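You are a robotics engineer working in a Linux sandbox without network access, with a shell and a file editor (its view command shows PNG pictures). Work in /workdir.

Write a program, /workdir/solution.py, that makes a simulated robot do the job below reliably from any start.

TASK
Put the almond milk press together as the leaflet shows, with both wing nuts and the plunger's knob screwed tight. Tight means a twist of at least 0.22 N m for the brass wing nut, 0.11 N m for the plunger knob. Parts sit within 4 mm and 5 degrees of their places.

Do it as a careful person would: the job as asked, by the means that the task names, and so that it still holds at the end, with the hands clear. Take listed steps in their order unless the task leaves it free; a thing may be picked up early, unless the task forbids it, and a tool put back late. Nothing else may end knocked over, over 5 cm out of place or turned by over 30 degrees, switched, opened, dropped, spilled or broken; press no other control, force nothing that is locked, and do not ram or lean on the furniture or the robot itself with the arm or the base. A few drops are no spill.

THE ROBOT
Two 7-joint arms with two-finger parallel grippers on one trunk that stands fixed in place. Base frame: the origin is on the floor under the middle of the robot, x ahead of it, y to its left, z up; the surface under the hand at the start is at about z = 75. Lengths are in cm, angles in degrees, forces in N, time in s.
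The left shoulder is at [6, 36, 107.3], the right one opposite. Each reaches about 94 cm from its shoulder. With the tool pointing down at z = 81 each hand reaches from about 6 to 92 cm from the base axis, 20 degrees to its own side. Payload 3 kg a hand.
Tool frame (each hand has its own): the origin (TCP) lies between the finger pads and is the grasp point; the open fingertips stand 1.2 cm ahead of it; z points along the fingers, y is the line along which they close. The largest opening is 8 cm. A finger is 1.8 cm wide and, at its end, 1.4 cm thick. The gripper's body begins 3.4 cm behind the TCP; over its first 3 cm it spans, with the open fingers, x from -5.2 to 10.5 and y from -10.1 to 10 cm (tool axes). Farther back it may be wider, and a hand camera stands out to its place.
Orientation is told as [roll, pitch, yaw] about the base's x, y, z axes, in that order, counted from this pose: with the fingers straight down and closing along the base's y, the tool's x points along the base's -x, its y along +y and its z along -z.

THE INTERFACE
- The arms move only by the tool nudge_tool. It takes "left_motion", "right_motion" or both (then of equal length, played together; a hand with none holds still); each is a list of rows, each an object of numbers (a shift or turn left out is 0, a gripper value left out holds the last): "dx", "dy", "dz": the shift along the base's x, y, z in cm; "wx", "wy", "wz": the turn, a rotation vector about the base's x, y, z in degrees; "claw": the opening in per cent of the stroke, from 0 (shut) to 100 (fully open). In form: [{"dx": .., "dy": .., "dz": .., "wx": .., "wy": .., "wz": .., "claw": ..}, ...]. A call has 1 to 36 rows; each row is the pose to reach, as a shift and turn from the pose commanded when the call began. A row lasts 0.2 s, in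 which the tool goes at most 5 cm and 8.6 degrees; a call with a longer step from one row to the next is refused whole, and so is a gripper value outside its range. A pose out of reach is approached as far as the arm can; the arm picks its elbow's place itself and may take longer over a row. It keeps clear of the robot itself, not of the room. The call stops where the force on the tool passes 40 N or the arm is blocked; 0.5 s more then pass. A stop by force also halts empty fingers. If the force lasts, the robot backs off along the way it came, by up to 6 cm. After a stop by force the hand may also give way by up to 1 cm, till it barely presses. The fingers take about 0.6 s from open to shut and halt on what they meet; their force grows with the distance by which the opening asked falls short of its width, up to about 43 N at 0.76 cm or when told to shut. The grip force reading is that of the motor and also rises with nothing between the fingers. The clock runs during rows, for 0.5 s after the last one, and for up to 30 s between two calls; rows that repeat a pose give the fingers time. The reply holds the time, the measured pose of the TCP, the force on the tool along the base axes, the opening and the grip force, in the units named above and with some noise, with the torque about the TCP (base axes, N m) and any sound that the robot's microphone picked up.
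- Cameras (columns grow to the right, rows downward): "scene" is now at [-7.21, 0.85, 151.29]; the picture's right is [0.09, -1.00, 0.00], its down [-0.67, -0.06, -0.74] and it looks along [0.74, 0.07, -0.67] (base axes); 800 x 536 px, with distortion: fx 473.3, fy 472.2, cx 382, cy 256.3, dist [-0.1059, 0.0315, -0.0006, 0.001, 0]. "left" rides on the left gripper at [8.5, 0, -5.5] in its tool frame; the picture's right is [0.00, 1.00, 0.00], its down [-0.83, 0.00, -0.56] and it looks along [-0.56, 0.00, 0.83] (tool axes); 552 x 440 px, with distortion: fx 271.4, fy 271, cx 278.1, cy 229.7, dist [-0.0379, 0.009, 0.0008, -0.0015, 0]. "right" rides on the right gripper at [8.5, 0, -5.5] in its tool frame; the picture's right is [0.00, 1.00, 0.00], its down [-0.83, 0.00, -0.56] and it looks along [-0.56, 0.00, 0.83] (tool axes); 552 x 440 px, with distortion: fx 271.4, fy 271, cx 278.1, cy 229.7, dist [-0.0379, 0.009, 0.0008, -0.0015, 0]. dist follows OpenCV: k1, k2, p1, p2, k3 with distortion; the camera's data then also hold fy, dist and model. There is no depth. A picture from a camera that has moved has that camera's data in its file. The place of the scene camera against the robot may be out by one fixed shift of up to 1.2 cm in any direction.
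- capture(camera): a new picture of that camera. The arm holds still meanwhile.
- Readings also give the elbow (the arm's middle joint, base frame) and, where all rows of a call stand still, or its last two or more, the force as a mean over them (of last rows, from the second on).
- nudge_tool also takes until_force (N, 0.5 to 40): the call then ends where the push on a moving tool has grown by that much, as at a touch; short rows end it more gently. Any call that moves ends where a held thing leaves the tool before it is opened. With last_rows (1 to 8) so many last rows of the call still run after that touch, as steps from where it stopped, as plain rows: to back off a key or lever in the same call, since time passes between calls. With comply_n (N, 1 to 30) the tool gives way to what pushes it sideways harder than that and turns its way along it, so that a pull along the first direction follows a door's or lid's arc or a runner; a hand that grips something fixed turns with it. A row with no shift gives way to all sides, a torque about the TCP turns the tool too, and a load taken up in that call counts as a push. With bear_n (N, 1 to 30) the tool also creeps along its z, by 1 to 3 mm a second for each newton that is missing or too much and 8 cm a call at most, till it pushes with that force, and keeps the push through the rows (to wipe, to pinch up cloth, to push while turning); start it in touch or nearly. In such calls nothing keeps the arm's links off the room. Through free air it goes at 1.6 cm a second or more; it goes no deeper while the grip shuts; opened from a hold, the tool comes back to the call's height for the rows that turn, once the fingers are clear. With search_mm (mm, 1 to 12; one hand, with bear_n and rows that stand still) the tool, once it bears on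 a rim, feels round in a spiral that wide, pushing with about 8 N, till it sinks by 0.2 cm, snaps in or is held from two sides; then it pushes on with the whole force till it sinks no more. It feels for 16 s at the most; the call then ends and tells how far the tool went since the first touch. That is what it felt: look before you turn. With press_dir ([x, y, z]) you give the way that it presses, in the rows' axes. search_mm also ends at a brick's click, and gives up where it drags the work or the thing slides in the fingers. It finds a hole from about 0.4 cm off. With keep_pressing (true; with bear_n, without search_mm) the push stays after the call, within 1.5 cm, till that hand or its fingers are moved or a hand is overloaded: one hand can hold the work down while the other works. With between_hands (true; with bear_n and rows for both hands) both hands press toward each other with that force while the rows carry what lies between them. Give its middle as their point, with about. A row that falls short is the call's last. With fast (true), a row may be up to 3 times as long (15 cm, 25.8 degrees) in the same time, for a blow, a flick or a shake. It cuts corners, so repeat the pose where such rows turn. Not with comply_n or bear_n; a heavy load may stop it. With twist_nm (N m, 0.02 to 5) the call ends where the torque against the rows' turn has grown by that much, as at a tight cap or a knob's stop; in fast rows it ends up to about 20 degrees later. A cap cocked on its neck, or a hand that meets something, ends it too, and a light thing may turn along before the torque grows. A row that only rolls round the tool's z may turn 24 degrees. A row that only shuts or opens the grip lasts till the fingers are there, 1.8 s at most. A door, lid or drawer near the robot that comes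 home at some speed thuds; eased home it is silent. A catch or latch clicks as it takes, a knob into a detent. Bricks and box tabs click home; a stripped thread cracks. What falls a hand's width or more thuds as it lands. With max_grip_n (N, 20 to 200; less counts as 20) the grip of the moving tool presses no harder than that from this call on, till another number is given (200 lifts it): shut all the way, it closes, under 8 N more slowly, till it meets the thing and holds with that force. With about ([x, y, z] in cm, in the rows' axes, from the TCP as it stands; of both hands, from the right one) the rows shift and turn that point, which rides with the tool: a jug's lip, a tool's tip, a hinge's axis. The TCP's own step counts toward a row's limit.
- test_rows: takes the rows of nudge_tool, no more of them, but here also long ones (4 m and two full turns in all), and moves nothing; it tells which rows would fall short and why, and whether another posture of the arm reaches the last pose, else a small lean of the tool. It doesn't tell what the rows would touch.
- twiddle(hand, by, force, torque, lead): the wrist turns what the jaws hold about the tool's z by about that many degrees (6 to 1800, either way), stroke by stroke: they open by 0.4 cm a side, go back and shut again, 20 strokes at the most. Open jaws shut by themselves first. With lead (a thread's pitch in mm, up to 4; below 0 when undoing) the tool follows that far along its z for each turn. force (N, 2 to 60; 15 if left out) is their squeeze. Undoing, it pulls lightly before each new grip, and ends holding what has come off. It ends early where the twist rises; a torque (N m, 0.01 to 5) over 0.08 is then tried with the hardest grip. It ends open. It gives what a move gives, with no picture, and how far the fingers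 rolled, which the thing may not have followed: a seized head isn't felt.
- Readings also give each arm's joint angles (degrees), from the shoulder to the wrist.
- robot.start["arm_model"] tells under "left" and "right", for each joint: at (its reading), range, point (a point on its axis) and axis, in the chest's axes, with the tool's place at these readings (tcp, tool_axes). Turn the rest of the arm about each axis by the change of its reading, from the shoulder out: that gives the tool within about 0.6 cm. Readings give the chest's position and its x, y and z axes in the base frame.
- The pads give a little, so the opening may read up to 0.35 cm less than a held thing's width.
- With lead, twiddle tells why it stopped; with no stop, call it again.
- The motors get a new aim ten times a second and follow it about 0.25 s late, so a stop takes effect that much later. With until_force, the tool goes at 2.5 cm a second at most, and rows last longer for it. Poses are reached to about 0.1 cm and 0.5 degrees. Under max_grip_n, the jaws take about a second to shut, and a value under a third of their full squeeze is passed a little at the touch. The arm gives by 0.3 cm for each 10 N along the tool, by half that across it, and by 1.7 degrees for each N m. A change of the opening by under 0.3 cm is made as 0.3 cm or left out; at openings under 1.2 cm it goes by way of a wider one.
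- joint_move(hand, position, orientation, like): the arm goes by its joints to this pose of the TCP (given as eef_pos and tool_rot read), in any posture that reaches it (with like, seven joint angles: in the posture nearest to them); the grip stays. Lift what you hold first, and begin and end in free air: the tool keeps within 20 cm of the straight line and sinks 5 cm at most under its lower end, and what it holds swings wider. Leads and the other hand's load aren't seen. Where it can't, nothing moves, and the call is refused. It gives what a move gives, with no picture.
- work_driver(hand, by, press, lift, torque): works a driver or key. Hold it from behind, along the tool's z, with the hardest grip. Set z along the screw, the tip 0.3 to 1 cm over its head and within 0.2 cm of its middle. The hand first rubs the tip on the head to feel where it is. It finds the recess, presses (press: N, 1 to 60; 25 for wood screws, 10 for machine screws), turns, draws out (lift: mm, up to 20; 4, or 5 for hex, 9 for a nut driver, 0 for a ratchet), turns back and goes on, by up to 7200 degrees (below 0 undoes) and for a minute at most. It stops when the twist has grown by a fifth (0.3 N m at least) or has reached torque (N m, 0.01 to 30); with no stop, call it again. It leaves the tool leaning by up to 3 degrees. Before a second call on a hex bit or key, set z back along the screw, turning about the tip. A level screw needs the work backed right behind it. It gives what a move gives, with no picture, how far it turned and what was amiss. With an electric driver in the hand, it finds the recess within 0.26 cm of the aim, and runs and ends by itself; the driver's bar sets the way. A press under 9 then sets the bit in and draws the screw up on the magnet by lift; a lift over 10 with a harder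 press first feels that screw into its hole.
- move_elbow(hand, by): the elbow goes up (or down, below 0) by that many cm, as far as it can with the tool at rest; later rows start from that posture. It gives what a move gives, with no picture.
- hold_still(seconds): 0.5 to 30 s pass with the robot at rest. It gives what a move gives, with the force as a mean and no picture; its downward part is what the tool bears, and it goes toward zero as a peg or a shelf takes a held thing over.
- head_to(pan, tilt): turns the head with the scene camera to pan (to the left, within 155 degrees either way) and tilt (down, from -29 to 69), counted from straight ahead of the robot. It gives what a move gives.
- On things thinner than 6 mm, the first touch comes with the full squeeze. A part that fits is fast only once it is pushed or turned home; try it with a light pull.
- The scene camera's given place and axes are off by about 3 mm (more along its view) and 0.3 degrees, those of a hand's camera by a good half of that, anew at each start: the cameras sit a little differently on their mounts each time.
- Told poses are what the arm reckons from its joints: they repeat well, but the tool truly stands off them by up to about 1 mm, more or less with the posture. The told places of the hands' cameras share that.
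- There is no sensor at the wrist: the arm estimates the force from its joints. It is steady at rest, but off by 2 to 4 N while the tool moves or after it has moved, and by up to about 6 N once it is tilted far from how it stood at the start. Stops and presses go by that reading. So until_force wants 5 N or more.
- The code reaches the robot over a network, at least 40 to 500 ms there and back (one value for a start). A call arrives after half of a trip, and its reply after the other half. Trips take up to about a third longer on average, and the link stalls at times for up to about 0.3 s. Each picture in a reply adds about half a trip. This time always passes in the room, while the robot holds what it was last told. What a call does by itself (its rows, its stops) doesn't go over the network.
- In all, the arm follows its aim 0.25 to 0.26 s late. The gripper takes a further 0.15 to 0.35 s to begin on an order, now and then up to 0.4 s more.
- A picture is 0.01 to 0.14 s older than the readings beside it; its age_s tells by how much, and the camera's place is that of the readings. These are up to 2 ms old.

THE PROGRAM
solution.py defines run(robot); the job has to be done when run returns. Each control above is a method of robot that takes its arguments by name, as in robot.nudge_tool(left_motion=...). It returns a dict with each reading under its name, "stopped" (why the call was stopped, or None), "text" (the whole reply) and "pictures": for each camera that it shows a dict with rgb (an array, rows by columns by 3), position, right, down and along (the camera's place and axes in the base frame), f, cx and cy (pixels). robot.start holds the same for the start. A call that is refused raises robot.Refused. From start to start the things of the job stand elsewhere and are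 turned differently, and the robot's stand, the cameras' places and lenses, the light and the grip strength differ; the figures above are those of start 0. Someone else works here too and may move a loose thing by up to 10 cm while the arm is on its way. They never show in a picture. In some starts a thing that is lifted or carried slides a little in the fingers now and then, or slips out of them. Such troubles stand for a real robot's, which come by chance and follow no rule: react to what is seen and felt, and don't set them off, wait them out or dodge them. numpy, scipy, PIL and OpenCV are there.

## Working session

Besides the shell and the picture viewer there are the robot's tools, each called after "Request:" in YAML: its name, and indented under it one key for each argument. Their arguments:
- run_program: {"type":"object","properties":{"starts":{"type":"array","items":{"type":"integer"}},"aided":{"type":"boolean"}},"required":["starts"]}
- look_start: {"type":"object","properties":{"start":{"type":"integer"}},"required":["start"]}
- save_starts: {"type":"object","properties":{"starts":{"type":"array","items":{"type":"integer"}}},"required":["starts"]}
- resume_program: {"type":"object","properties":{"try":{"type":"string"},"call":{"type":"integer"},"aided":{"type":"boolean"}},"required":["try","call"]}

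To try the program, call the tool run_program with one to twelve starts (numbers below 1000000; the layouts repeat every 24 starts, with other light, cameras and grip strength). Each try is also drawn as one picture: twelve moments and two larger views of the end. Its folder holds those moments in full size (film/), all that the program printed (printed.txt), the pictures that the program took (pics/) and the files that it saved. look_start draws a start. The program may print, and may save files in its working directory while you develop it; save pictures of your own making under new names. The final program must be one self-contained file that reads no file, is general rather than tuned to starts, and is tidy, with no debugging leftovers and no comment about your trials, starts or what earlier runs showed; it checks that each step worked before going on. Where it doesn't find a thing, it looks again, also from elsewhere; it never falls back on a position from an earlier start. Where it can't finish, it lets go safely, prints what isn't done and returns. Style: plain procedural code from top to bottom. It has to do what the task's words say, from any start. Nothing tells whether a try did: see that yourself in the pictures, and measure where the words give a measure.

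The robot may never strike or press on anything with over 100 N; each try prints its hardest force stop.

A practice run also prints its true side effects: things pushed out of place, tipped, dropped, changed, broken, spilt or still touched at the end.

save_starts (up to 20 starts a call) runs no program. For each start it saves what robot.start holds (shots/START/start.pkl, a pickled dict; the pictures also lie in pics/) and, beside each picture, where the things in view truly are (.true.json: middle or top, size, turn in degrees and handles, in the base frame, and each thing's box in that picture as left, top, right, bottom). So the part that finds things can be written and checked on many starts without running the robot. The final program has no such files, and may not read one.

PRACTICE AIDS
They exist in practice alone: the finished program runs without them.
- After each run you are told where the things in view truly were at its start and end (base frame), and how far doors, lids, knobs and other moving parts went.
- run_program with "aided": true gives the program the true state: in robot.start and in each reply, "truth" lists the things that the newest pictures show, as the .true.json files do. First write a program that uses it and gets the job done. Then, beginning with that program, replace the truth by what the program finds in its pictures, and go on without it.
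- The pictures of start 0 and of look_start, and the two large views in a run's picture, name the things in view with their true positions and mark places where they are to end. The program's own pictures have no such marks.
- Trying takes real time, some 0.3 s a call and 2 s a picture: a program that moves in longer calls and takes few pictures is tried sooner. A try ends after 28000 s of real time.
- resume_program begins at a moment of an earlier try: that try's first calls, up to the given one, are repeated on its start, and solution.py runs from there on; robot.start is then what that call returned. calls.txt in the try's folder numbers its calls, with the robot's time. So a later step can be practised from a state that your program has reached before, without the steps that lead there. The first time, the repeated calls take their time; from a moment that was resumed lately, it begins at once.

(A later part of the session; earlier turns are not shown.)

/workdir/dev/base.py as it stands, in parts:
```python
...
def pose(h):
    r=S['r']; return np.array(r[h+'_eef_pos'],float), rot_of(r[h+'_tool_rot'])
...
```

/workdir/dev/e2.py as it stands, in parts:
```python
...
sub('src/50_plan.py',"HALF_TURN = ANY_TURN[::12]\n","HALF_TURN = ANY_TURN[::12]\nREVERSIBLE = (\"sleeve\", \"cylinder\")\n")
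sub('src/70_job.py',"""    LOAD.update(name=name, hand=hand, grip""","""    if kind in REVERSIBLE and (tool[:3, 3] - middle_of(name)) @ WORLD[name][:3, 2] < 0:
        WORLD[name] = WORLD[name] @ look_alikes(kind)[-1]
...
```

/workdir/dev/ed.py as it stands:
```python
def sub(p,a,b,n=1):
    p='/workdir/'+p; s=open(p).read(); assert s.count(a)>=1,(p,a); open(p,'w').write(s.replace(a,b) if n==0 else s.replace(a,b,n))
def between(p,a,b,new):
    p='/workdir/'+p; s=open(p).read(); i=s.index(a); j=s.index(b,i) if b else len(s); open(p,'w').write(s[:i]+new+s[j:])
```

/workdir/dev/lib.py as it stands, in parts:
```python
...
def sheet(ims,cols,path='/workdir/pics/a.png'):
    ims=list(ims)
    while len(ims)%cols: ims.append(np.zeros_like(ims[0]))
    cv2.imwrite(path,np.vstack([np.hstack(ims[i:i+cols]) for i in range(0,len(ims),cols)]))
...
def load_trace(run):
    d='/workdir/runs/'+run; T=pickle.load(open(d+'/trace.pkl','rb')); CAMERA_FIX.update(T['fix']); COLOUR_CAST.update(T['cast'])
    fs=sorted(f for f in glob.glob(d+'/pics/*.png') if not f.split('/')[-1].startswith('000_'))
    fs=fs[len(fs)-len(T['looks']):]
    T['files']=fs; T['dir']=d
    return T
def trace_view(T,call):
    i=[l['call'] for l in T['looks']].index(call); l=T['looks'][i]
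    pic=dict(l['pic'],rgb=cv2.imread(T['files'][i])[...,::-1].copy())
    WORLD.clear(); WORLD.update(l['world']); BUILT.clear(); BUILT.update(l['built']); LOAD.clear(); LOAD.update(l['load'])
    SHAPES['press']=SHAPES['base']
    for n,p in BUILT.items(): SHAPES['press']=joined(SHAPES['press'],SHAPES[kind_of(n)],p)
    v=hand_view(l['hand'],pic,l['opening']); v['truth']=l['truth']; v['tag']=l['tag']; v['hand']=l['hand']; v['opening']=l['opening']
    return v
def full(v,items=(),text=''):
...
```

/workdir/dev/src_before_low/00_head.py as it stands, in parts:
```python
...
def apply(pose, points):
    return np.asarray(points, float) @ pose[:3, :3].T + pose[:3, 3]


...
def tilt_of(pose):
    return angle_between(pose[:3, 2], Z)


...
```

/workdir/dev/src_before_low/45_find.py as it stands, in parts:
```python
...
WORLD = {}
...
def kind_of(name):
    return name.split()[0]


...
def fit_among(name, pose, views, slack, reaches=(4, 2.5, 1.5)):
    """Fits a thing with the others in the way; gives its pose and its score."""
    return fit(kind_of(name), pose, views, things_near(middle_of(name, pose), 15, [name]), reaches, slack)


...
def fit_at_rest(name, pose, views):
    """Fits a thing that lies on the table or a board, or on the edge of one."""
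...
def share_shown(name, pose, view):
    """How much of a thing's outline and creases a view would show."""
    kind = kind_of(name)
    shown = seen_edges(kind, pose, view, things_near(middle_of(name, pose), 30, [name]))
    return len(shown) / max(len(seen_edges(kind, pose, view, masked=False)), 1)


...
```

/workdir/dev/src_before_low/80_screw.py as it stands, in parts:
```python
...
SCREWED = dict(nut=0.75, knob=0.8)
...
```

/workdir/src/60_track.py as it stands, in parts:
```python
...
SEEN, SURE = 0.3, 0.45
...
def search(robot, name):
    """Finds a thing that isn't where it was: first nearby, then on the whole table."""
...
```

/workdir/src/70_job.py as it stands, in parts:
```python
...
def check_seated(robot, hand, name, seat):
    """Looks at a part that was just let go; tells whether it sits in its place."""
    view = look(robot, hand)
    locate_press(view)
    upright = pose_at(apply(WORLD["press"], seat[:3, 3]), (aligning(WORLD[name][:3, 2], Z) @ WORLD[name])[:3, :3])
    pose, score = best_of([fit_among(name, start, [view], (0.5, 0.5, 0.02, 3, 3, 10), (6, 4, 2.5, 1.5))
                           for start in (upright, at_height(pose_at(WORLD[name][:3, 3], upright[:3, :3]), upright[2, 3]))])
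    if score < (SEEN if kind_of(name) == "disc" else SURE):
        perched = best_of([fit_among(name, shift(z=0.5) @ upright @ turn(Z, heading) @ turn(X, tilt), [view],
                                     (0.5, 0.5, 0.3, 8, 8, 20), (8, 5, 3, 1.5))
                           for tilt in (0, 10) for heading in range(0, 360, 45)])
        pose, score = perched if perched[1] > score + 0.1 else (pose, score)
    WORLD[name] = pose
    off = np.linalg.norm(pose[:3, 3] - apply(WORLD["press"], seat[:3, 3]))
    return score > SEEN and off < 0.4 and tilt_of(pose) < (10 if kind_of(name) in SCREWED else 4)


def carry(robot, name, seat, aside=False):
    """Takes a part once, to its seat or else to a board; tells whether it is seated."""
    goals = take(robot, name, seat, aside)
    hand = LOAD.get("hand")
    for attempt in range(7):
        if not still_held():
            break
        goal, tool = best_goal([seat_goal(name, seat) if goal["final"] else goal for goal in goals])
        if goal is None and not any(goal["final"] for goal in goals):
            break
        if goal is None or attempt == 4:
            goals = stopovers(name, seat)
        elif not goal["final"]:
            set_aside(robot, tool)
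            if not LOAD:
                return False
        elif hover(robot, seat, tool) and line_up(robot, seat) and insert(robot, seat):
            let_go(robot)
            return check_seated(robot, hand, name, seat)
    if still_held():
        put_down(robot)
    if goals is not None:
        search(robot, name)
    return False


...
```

```bash
cd /workdir; cat > dev/t15.py <<'E'
exec(open('/workdir/dev/lib.py').read())
T=load_trace('034_start36'); ims=[]
for c in (222,274,276):
    v=trace_view(T,c); ims.append(full(v,[('sleeve',WORLD['sleeve 2'])],str(c)))
    print(c,fit_among('sleeve 2',WORLD['sleeve 2'],[v],(1,1,.03,2,2,20))[1],fit_at_rest('sleeve 2',WORLD['sleeve 2'],[v])[1],share_shown('sleeve 2',WORLD['sleeve 2'],v))
sheet(ims,3)
E
python3 dev/t15.py; sed -n 1,200p src/20_fit.py
```

```text
222 0.7976058584772003 0.7976058584772003 0.9158878504672897
274 0.9313162411697569 0.41676938456629337 0.8899082568807339
276 0.6947851685066978 0.27823178395805376 0.5882352941176471


# ---------------------------------------------------------------- fitting shapes to pictures

def to_pixels(view, points):
    local = apply(view["inverse"], points)
    flat = local[..., :2] / np.maximum(local[..., 2:], 0.1)
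    x, y = np.moveaxis(np.clip(flat, -1.6, 1.6), -1, 0)
    k1, k2, p1, p2, k3 = view["dist"]
    r2 = x * x + y * y
    scale = 1 + r2 * (k1 + r2 * (k2 + r2 * k3))
    return np.stack([x * scale + 2 * p1 * x * y + p2 * (r2 + 2 * x * x),
                     y * scale + 2 * p2 * x * y + p1 * (r2 + 2 * y * y)], -1) * view["focal"] + view["centre"]


def to_level(view, pixels, height):
    """Where the rays through pixels meet a level plane."""
    flat = (np.asarray(pixels, float).reshape(-1, 1, 2) - view["centre"]) / view["focal"]
    flat = cv2.undistortPoints(flat, np.eye(3), view["dist"])[:, 0]
    rays = np.c_[flat, np.ones(len(flat))] @ view["pose"][:3, :3].T
    eye = view["pose"][:3, 3]
    return eye + rays * ((height - eye[2]) / np.minimum(rays[:, 2], -1e-3))[:, None]


def sample(image, pixels):
    flat = np.reshape(pixels, (-1, pixels.shape[-2], 2)).astype(np.float32)
    values = cv2.remap(image, flat, None, cv2.INTER_LINEAR, borderMode=cv2.BORDER_REPLICATE)
    return values.reshape(pixels.shape[:-1] + image.shape[2:])


def colour_cast(rgb):
    """The colour that grey things have in a picture."""
    pixels, cast = rgb[::3, ::3].reshape(-1, 3) + 1.0, np.ones(3)
    pixels = pixels[(pixels[:, 1] > np.percentile(pixels[:, 1], 40)) & (pixels.max(1) < 250)]
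    for share in (70, 50, 35):
        saturation = (pixels / cast).max(1) / (pixels / cast).min(1)
        greys = pixels[saturation <= np.percentile(saturation, share)]
        cast = np.median(greys / greys[:, 1:2], 0)
    return cast


def make_view(picture, pose, cast=1.0):
    """A picture with its camera; its tones are the brightness and two colour differences."""
    smooth = cv2.GaussianBlur(((picture["rgb"] + 1.0) / cast).astype(np.float32), (0, 0), 0.6)
    red, green, blue = np.moveaxis(smooth / np.float32(np.percentile(smooth[..., 1], 75)), -1, 0)
    tones = np.dstack([(red + green + blue) / 3, red - blue, 1.5 * (red - green)])
    hues = np.log(np.dstack([red / green, green / blue, green]))
    height, width = red.shape
    free = np.zeros((height, width), np.float32)
    free[3:-3, 3:-3] = 1
    return dict(rgb=picture["rgb"], tones=tones, hues=hues, free=free, pose=pose, inverse=inverse(pose),
                focal=np.array([picture["f"], picture.get("fy", picture["f"])]),
                centre=np.array([picture["cx"], picture["cy"]]), dist=np.array(picture.get("dist", np.zeros(5)), float))


def hidden_by(kind, pose, points, eye):
    """Which points a part hides from the eye."""
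    middle, radius = apply(pose, SHAPES[kind]["middle"]), SHAPES[kind]["radius"]
    rays = unit(eye - points)
    nearest = np.sum((middle - points) * rays, 1)
    half = np.sqrt(np.maximum(radius ** 2 - np.sum((middle - points) ** 2, 1) + nearest ** 2, 0))
    travelled, end = np.maximum(nearest - half, 0.12), np.minimum(nearest + half, np.linalg.norm(eye - points, axis=1))
    hidden = np.zeros(len(points), bool)
    going = np.flatnonzero((half > 0) & (travelled < end))
    while len(going):
        gap = distance_to(kind, pose, points[going] + rays[going] * travelled[going, None])
        hidden[going] = gap < -0.03
        travelled[going] += np.maximum(gap, 0.1)
        going = going[~hidden[going] & (travelled[going] < end[going])]
    return hidden


def facing_edges(kind, pose, eye):
    """The creases and outlines of a part that face the eye."""
    edges = SHAPES[kind]["edges"]
    toward = apply(inverse(pose), eye) - edges[:, :3]
    front_a, front_b = np.sum(edges[:, 6:9] * toward, 1) > 0, np.sum(edges[:, 9:12] * toward, 1) > 0
    return edges[(front_a != front_b) | (front_a & (edges[:, 12] > 0))]


def seen_edges(kind, pose, view, others=(), masked=True):
    """The edge samples that a view shows, given the other parts about."""
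    eye = view["pose"][:3, 3]
    edges = facing_edges(kind, pose, eye)
    if masked and len(edges):
        edges = edges[sample(view["free"], to_pixels(view, apply(pose, edges[:, :3]))) > 0.99]
    for other, other_pose in [(kind, pose), *others]:
        lifted = apply(pose, edges[:, :3] + 0.04 * (edges[:, 6:9] + edges[:, 9:12]))
        edges = edges[~hidden_by(other, other_pose, lifted, eye)]
    return edges


def edge_pixels(view, pose, edges):
    """The pixels of edge samples, and the picture's directions along and across them."""
    pixels = to_pixels(view, apply(pose, edges[:, :3]))
    along = unit(to_pixels(view, apply(pose, edges[:, :3] + 0.02 * edges[:, 3:6])) - pixels)
    return pixels, along, along[:, ::-1] * (1, -1)


def nearest_edges(view, pixels, along, across, reach):
    """For each sample, how far across it the picture's edge lies, and how strong that is."""
    steps = np.arange(-np.ceil(reach) - 1, np.ceil(reach) + 1.1, 0.5)
    line = pixels[:, None] + across[:, None] * steps[:, None]
    tones = sum(sample(view["tones"], line + side * along[:, None]) for side in (-1.2, 0, 1.2)) / 3
    slope = np.linalg.norm(tones[:, 2:] - tones[:, :-2], axis=-1)
    before, here, after = slope[:, :-2], slope[:, 1:-1], slope[:, 2:]
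    steps = steps[2:-2]
    merit = np.sqrt(here) * np.exp(-0.5 * (steps / (0.7 * reach)) ** 2) * ((here >= before) & (here > after))
    best = np.arange(len(pixels)), merit.argmax(1)
    bend = np.maximum(2 * here[best] - before[best] - after[best], 1e-6)
    offset = steps[best[1]] + np.clip(0.25 * (after[best] - before[best]) / bend, -0.25, 0.25)
    return offset, here[best] * (merit[best] > 0)


def edge_support(view, pose, edges):
    """From 0 to 1 for each sample: whether the picture has an edge there that runs the same way."""
    pixels, along, across = edge_pixels(view, pose, edges)
    offset, strength = nearest_edges(view, pixels, along, across, 1.5)
    found = pixels + offset[:, None] * across
    lengthwise = np.linalg.norm(sample(view["tones"], found + along) - sample(view["tones"], found - along), axis=-1) / 2
    clean = np.maximum(strength - 1.5 * lengthwise, 0)
    return clean ** 2 / (clean ** 2 + 0.02 ** 2) * np.exp(-0.5 * (offset / 0.9) ** 2)


def fit(kind, pose, views, others=(), reaches=(6, 4, 2.5, 2, 1.5), slack=(2, 2, 2, 20, 20, 20), anchor=None):
    """Moves a pose until the part's edges lie on those of the pictures; gives the pose and a score from 0 to 1.

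    slack tells how far the part is expected to lie from the anchor, along and about the base's axes.
    """
    anchor = pose if anchor is None else anchor
    middle = SHAPES[kind]["middle"]
    stiffness = 1 / (np.array(slack, float) * np.r_[np.ones(3), np.full(3, np.pi / 180)]) ** 2
    for number, reach in enumerate(np.repeat(reaches, 2)):
        if number % 4 == 0:
            seen = [(view, seen_edges(kind, pose, view, others)) for view in views]
            seen = [(view, edges) for view, edges in seen if len(edges) >= 8]
        if not seen:
            return pose, 0.0
        pivot = apply(pose, middle)
        normal = np.diag(stiffness)
        pull = stiffness * np.r_[apply(anchor, middle) - pivot, np.radians(turn_between(pose, anchor))]
        for view, edges in seen:
            pixels, along, across = edge_pixels(view, pose, edges)
            offset, strength = nearest_edges(view, pixels, along, across, reach)
            points = apply(pose, edges[:, :3])
            by_shift = np.sum((to_pixels(view, points + 0.01 * np.eye(3)[:, None]) - pixels) * across, -1).T / 0.01
            rows = np.c_[by_shift, np.cross(points - pivot, by_shift)]
            weight = strength / (strength + 0.04) / (1 + (offset / (0.35 * reach)) ** 2) ** 2 / reach
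            normal = normal + rows.T @ (rows * weight[:, None])
            pull = pull + rows.T @ (weight * offset)
        step = np.linalg.solve(normal, pull)
        pose = shift(*step[:3]) @ turned_about(pose, turn(np.degrees(step[3:])), pivot)
    return pose, float(np.concatenate([edge_support(view, pose, edges) for view, edges in seen]).mean())


def colour_match(hues, colour):
    low, high = np.array(COLOURS[colour], np.float32).T
    outside = np.maximum(np.maximum(low - hues, hues - high), 0) / np.float32([0.03, 0.06, 0.25])
    return np.exp(-np.sum(outside ** 2, -1))


def colour_score(kind, pose, views, others=()):
    """From 0 to 1: whether the views show the part's colour where it would be."""
    matches = []
    for view in views if SHAPES[kind]["colour"] else ():
        points = apply(pose, SHAPES[kind]["core"])
        pixels = to_pixels(view, points)
        seen = sample(view["free"], pixels) > 0.99
        for other, other_pose in others:
            seen &= ~hidden_by(other, other_pose, points, view["pose"][:3, 3])
        matches.extend(colour_match(sample(view["hues"], pixels), SHAPES[kind]["colour"])[seen])
    return float(np.mean(matches)) if matches else 1.0
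```

View /workdir/pics/a.png

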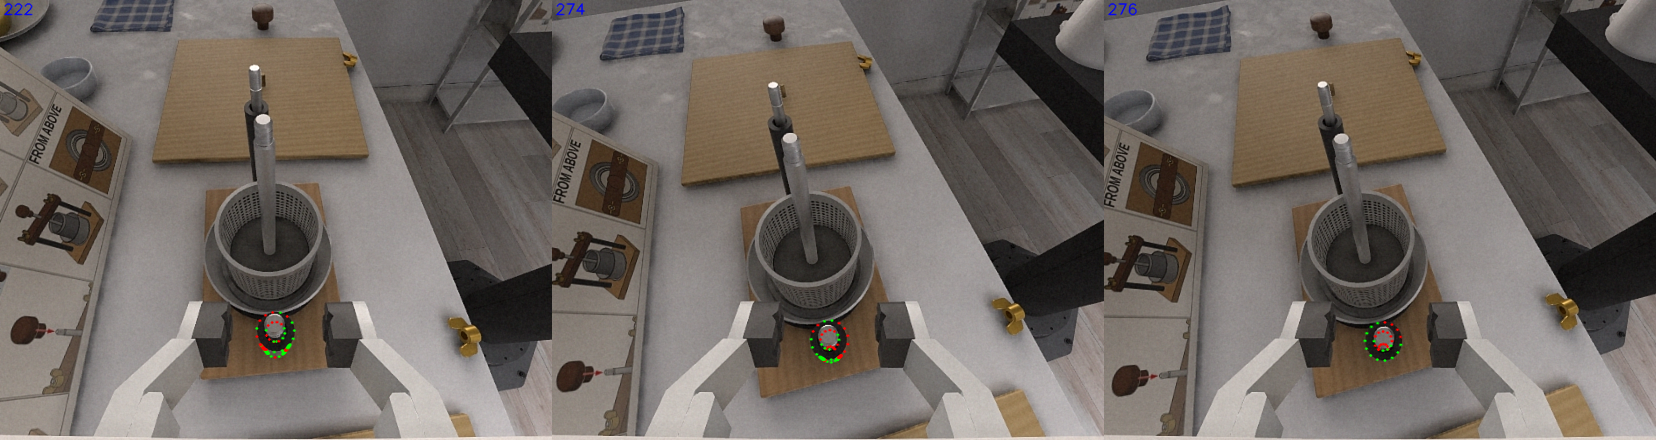

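```bash
cd /workdir; cat > dev/e1.py <<'E'
from ed import *
sub('src/70_job.py','''    off = np.linalg.norm(pose[:3, 3] - apply(WORLD["press"], seat[:3, 3]))
    return score > SEEN and off < 0.4 and tilt_of(pose) < (10 if kind_of(name) in SCREWED else 4)
''','''    # The foot of a sleeve is hard to place from above, but one that stands this near its post is on it.
    off = (pose[:3, 3] - apply(WORLD["press"], seat[:3, 3])) * ((0.4, 0.4, 1) if kind_of(name) == "sleeve" else 1)
    return score > SEEN and np.linalg.norm(off) < 0.4 and tilt_of(pose) < (10 if kind_of(name) in SCREWED else 4)
''')
sub('src/70_job.py','''    if goals is not None:
        search(robot, name)
    return False
''','''    if goals is None:
        return False
    # A part that slipped right over its seat may have fallen into it.
    over_seat = np.linalg.norm((WORLD[name] - WORLD["press"] @ seat)[:2, 3]) < 1.5
    if over_seat and check_seated(robot, hand, name, seat):
        return True
    search(robot, name)
    return False
''')
E
cd dev; python3 e1.py; cd ..; dev/build.sh dev/trace.py; python3 -c "import solution"; sed -n 1,190p src/10_shapes.py
```

```text
# ---------------------------------------------------------------- shapes of the parts

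FIELD_STEP = 0.04


def outline_field(outline):
    """The signed distance from a flat outline, as a table."""
    corner = outline.min(0) - 1.5
    width, height = np.ceil((outline.max(0) + 1.5 - corner) / FIELD_STEP).astype(int)
    mask = np.zeros((height, width), np.uint8)
    cv2.fillPoly(mask, [np.round((outline - corner) / FIELD_STEP * 16).astype(np.int32)], 1, shift=4)
    outside = cv2.distanceTransform(1 - mask, cv2.DIST_L2, 5)
    inside = cv2.distanceTransform(mask, cv2.DIST_L2, 5)
    return dict(corner=corner, field=(outside - inside + mask) * FIELD_STEP)


def outline_sides(outline):
    """Each side of an anticlockwise outline: its ends, its outward normal and the normal before it."""
    ends = np.roll(outline, -1, 0)
    along = unit(ends - outline)
    normals = np.c_[along[:, 1], -along[:, 0]]
    return zip(outline, ends, normals, np.roll(normals, 1, 0))


def spread(a, b, step):
    count = max(1, int(round(np.linalg.norm(np.subtract(b, a)) / step)))
    return a + np.subtract(b, a) * ((np.arange(count) + 0.5) / count)[:, None]


def edge_rows(points, tangents, normals_a, normals_b, sharp):
    """Edge samples: place, direction, the normals of the faces that meet, and whether it is a crease."""
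    columns = np.broadcast_arrays(points, tangents, normals_a, normals_b)
    return np.c_[np.concatenate(columns, -1).reshape(-1, 12), np.full(columns[0].size // 3, float(sharp))]


def lathed(profile, step, frame=np.eye(4)):
    """A body of revolution from its anticlockwise (radius, height) profile."""
    profile = np.array(profile, float)

    def swept(flat, angles):
        flat = np.reshape(flat, (-1, 1, 2))
        return np.stack(np.broadcast_arrays(flat[..., 0] * np.cos(angles), flat[..., 0] * np.sin(angles),
                                            flat[..., 1]), -1)

    edges, meridians = [], np.radians(np.arange(0, 360, 10))
    for a, b, normal, before in outline_sides(profile):
        if a[0] > 0:
            around = np.linspace(0, 2 * np.pi, max(12, int(2 * np.pi * a[0] / step)), endpoint=False)
            edges.append(edge_rows(swept(a, around), swept((1, 0), around + np.pi / 2), swept(normal, around),
                                   swept(before, around), normal @ before < 0.6))
        if normal[0] > 0.1:
            edges.append(edge_rows(swept(spread(a, b, step), meridians), swept(unit(b - a), meridians),
                                   swept(normal, meridians - np.pi / 36), swept(normal, meridians + np.pi / 36), False))
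    across_axis = np.where(profile[:, :1] == 0, profile - (1, 0), profile)
    return dict(outline_field(across_axis), frame=frame, thickness=None, edges=np.vstack(edges))


def slab(outline, thickness, step, frame=np.eye(4)):
    """An anticlockwise outline in the xy plane, drawn up along z."""
    outline, edges = np.array(outline, float), []
    for a, b, normal, before in outline_sides(outline):
        for height, face in ((0, -Z), (thickness, Z)):
            edges.append(edge_rows(spread(np.r_[a, height], np.r_[b, height], step), unit(np.r_[b - a, 0]),
                                   np.r_[normal, 0], face, True))
        edges.append(edge_rows(spread(np.r_[a, 0], np.r_[a, thickness], step), Z, np.r_[normal, 0],
                               np.r_[before, 0], normal @ before < 0.6))
    return dict(outline_field(outline), frame=frame, thickness=thickness, edges=np.vstack(edges))


def rectangle(length, width, bevel=0.0):
    x, y = length / 2, width / 2
    if not bevel:
        return [(x, -y), (x, y), (-x, y), (-x, -y)]
    half = [(x - bevel, -y), (x - 0.3 * bevel, 0.3 * bevel - y), (x, bevel - y),
            (x, y - bevel), (x - 0.3 * bevel, y - 0.3 * bevel), (x - bevel, y)]
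    return half + [(-u, -v) for u, v in half]


def hole_rim(x, height, radius, face):
    outward = circle(1, 0, 14)
    return edge_rows((x, 0, height) + radius * outward, np.cross(Z, outward), face, face, True)


def drawn_line(a, b, frame):
    return moved_edges(frame, edge_rows(spread(a, b, 1.5), unit(np.subtract(b, a)), Z, Z, True))


def moved_edges(pose, edges):
    turned = (edges[:, 3:12].reshape(-1, 3) @ pose[:3, :3].T).reshape(-1, 9)
    return np.c_[apply(pose, edges[:, :3]), turned, edges[:, 12]]


def shape(solids, marks=(), colour=None, core=()):
    """Joins solids, and edges that are only drawn on them, into a part that shows its colour at the core points."""
    edges = np.vstack([*marks, *(moved_edges(solid["frame"], solid["edges"]) for solid in solids)])
    middle = (edges[:, :3].min(0) + edges[:, :3].max(0)) / 2
    return dict(solids=solids, marks=list(marks), edges=edges, colour=colour, core=np.reshape(core, (-1, 3)),
                middle=middle, reach=edges[:, :3].max(0) - middle, radius=np.linalg.norm(edges[:, :3] - middle, axis=1).max())


def joined(form, part, pose):
    """A shape with a part added at a pose in its frame."""
    return shape(form["solids"] + [dict(solid, frame=pose @ solid["frame"]) for solid in part["solids"]],
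                 form["marks"] + [moved_edges(pose, mark) for mark in part["marks"]], form["colour"], form["core"])


def lattice(xs, ys, zs):
    return np.array(list(itertools.product(xs, ys, zs)), float)


def circle(radius, height, count=8):
    around = np.arange(count) * 2 * np.pi / count
    return np.c_[radius * np.cos(around), radius * np.sin(around), np.full(count, height)]


def distance_to(kind, pose, points):
    """The signed distance of points from a part."""
    nearest = np.inf
    for solid in SHAPES[kind]["solids"]:
        local = apply(inverse(pose @ solid["frame"]), points)
        round_body = solid["thickness"] is None
        flat = np.stack([np.hypot(local[..., 0], local[..., 1]), local[..., 2]], -1) if round_body else local[..., :2]
        cell = (flat - solid["corner"]) / FIELD_STEP
        within = np.clip(cell, 0, np.array(solid["field"].shape[::-1]) - 1)
        index = (within + 0.5).astype(int)
        gap = solid["field"][index[..., 1], index[..., 0]]
        beyond = np.abs(cell - within) * FIELD_STEP
        gap = np.where(beyond.any(-1), np.hypot(beyond.max(-1) + gap, beyond.min(-1)), gap)
        if not round_body:
            over = np.abs(local[..., 2] - solid["thickness"] / 2) - solid["thickness"] / 2
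            gap = np.where((gap > 0) & (over > 0), np.hypot(gap, over), np.maximum(gap, over))
        nearest = np.minimum(nearest, gap)
    return nearest


# Each part's frame has its origin under its middle and z up as it is built in. x runs along the
# line of the posts, the stand's bar, the crossbar and the wings.
POST_X = 7.8
BASE_TOP = 2.2
POST_TOP = 18.0
BOARD_TOP = 1.0
POST = [(0, BASE_TOP), (0.4, BASE_TOP), (0.4, POST_TOP - 0.3), (0.28, POST_TOP), (0, POST_TOP)]
RING = [(5.36 + 0.21 * np.cos(angle), BASE_TOP + 0.1 + 0.21 * np.sin(angle)) for angle in np.arange(8) * np.pi / 4]
WING = [(0.7, 0.23), (1.68, 0.63), (1.85, 1.63), (1.76, 1.92), (1.56, 2.07), (0.95, 2.01), (0.69, 1.17)]
WING_FRAME = turn(X, 90) @ shift(z=-0.195)
PAGE_FRAME = turn(Y, -57) @ shift(16.4, 0, -0.3)
UNDER_PAGE = dict(slab([(0.4, 0), (17, 0), (17, 25.5)], 41.4, 40, turn(X, 90) @ shift(z=-20.7)), edges=np.zeros((0, 13)))
PANEL_LINES = ([((-14.4, y, 0.3), (11.5, y, 0.3)) for y in range(-20, 21, 10)]
               + [((x, -20, 0.3), (x, 20, 0.3)) for x in np.linspace(-14.4, 11.5, 4)])

SHAPES = dict(
    base=shape([slab(rectangle(19.9, 13.4), 1.85, 0.9, shift(z=0.12)), lathed(RING, 0.7),
                lathed(POST, 0.7, shift(POST_X)), lathed(POST, 0.7, shift(-POST_X))],
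               colour="beech", core=lattice((-8.8, -6.2, 6.2, 8.8), (-5.5, -3.8, 3.8, 5.5), (1.9,))),
    bowl=shape([lathed([(0, 0), (4.94, 0), (5.62, 4.36), (5.46, 4.44), (4.74, 0.26), (0, 0.26)], 0.6)]),
    stand=shape([lathed([(3.19, 0), (4.53, 0), (4.53, 1.95), (4.24, 2), (3.98, 1.76), (3.98, 1.12), (3.19, 1.14)], 0.6),
                 slab(rectangle(6.25, 0.8), 1.12, 0.4)], colour="pale", core=circle(3.9, 1.1)),
    disc=shape([lathed([(0, 0), (3.75, 0), (3.88, 0.2), (0.69, 0.2), (0.69, 1.43), (0.54, 1.6), (0, 1.6)], 0.3)],
               colour="pale", core=np.r_[circle(3.4, 0.1), circle(1.2, 0.1, 4)]),
    cylinder=shape([lathed([(3.62, 0), (3.89, 0), (3.88, 7.36), (3.56, 7.36)], 0.5)]),
    plunger=shape([lathed([(0, 1.75), (3.05, 1.75), (3.05, 0), (3.38, 0), (3.53, 0.15), (3.54, 2.16), (0.5, 2.16), (0.5, 15.1),
                           (0.4, 15.2), (0.4, 16.62), (0.28, 16.75), (0, 16.75)], 0.5)], colour="pale", core=circle(2.6, 1.5)),
    sleeve=shape([lathed([(0.44, 0), (0.87, 0), (0.875, 12.8), (0.44, 12.72)], 0.35)],
                 colour="black", core=lattice((0,), (0,), np.linspace(0.8, 12, 8))),
    crossbar=shape([slab(rectangle(19.45, 3.55, 0.66), 1.58, 0.6)],
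                   [hole_rim(x, height, radius, face) for x, radius in ((-POST_X, 0.49), (0, 0.6), (POST_X, 0.49))
                    for height, face in ((0, -Z), (1.58, Z))],
                   colour="walnut", core=lattice((-8.8, -5.5, -2, 2, 5.5, 8.8), (-1, 1), (0.8,))),
    nut=shape([lathed([(0.62, 0), (0.845, 0), (0.845, 1.085), (0.415, 1.085), (0.415, 0.1)], 0.15),
               slab(WING, 0.39, 0.15, WING_FRAME), slab(WING, 0.39, 0.15, turn(Z, 180) @ WING_FRAME)],
              colour="brass", core=np.r_[circle(0.55, 0.3, 4), lattice((-1.35, 1.35), (0,), (0.9, 1.35, 1.8))]),
    knob=shape([lathed([(0, 0), (1.05, 0), (1.05, 1.3), (1.95, 1.65), (1.97, 3), (1.75, 3.3), (1, 3.53), (0, 3.6)], 0.25)],
               colour="walnut", core=np.r_[circle(1.4, 2.4, 6), circle(0.5, 0.5, 3), circle(0.5, 3.1, 3)]),
    board=shape([slab(rectangle(28, 29), 0.85, 1.0)],
                colour="bamboo", core=lattice((-13, -4, 4, 13), (-13.5, -4, 4, 13.5), (0.9,))),
    board_with_margin=shape([slab(rectangle(28.9, 29.9), 0.85, 1.0)]),
    tip=shape([lathed([(0, -1.3), (0.4, -1.3), (0.4, -0.15), (0.28, 0), (0, 0)], 0.12)]),
    peg=shape([lathed([(0, 0), (0.4, 0), (0.4, 2), (0, 2)], 0.5)]),
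    leaflet=shape([slab(rectangle(30.4, 41.4), 0.3, 1.5, PAGE_FRAME), UNDER_PAGE],
                  [drawn_line(a, b, PAGE_FRAME) for a, b in PANEL_LINES]),
)

# The range of each colour in log red/green, log green/blue and log brightness against the picture's.
COLOURS = dict(beech=((0.21, 0.28), (0.24, 0.42), (-0.8, 0.2)), bamboo=((0.13, 0.195), (0.24, 0.44), (-0.9, 0.3)),
               walnut=((0.24, 0.42), (0.1, 0.28), (-1.8, -0.55)), brass=((0.08, 0.55), (0.55, 9), (-2, 1)),
               black=((-0.05, 0.16), (-0.08, 0.22), (-9, -1.05)), pale=((-0.04, 0.06), (-0.05, 0.1), (-1, 1)))
```

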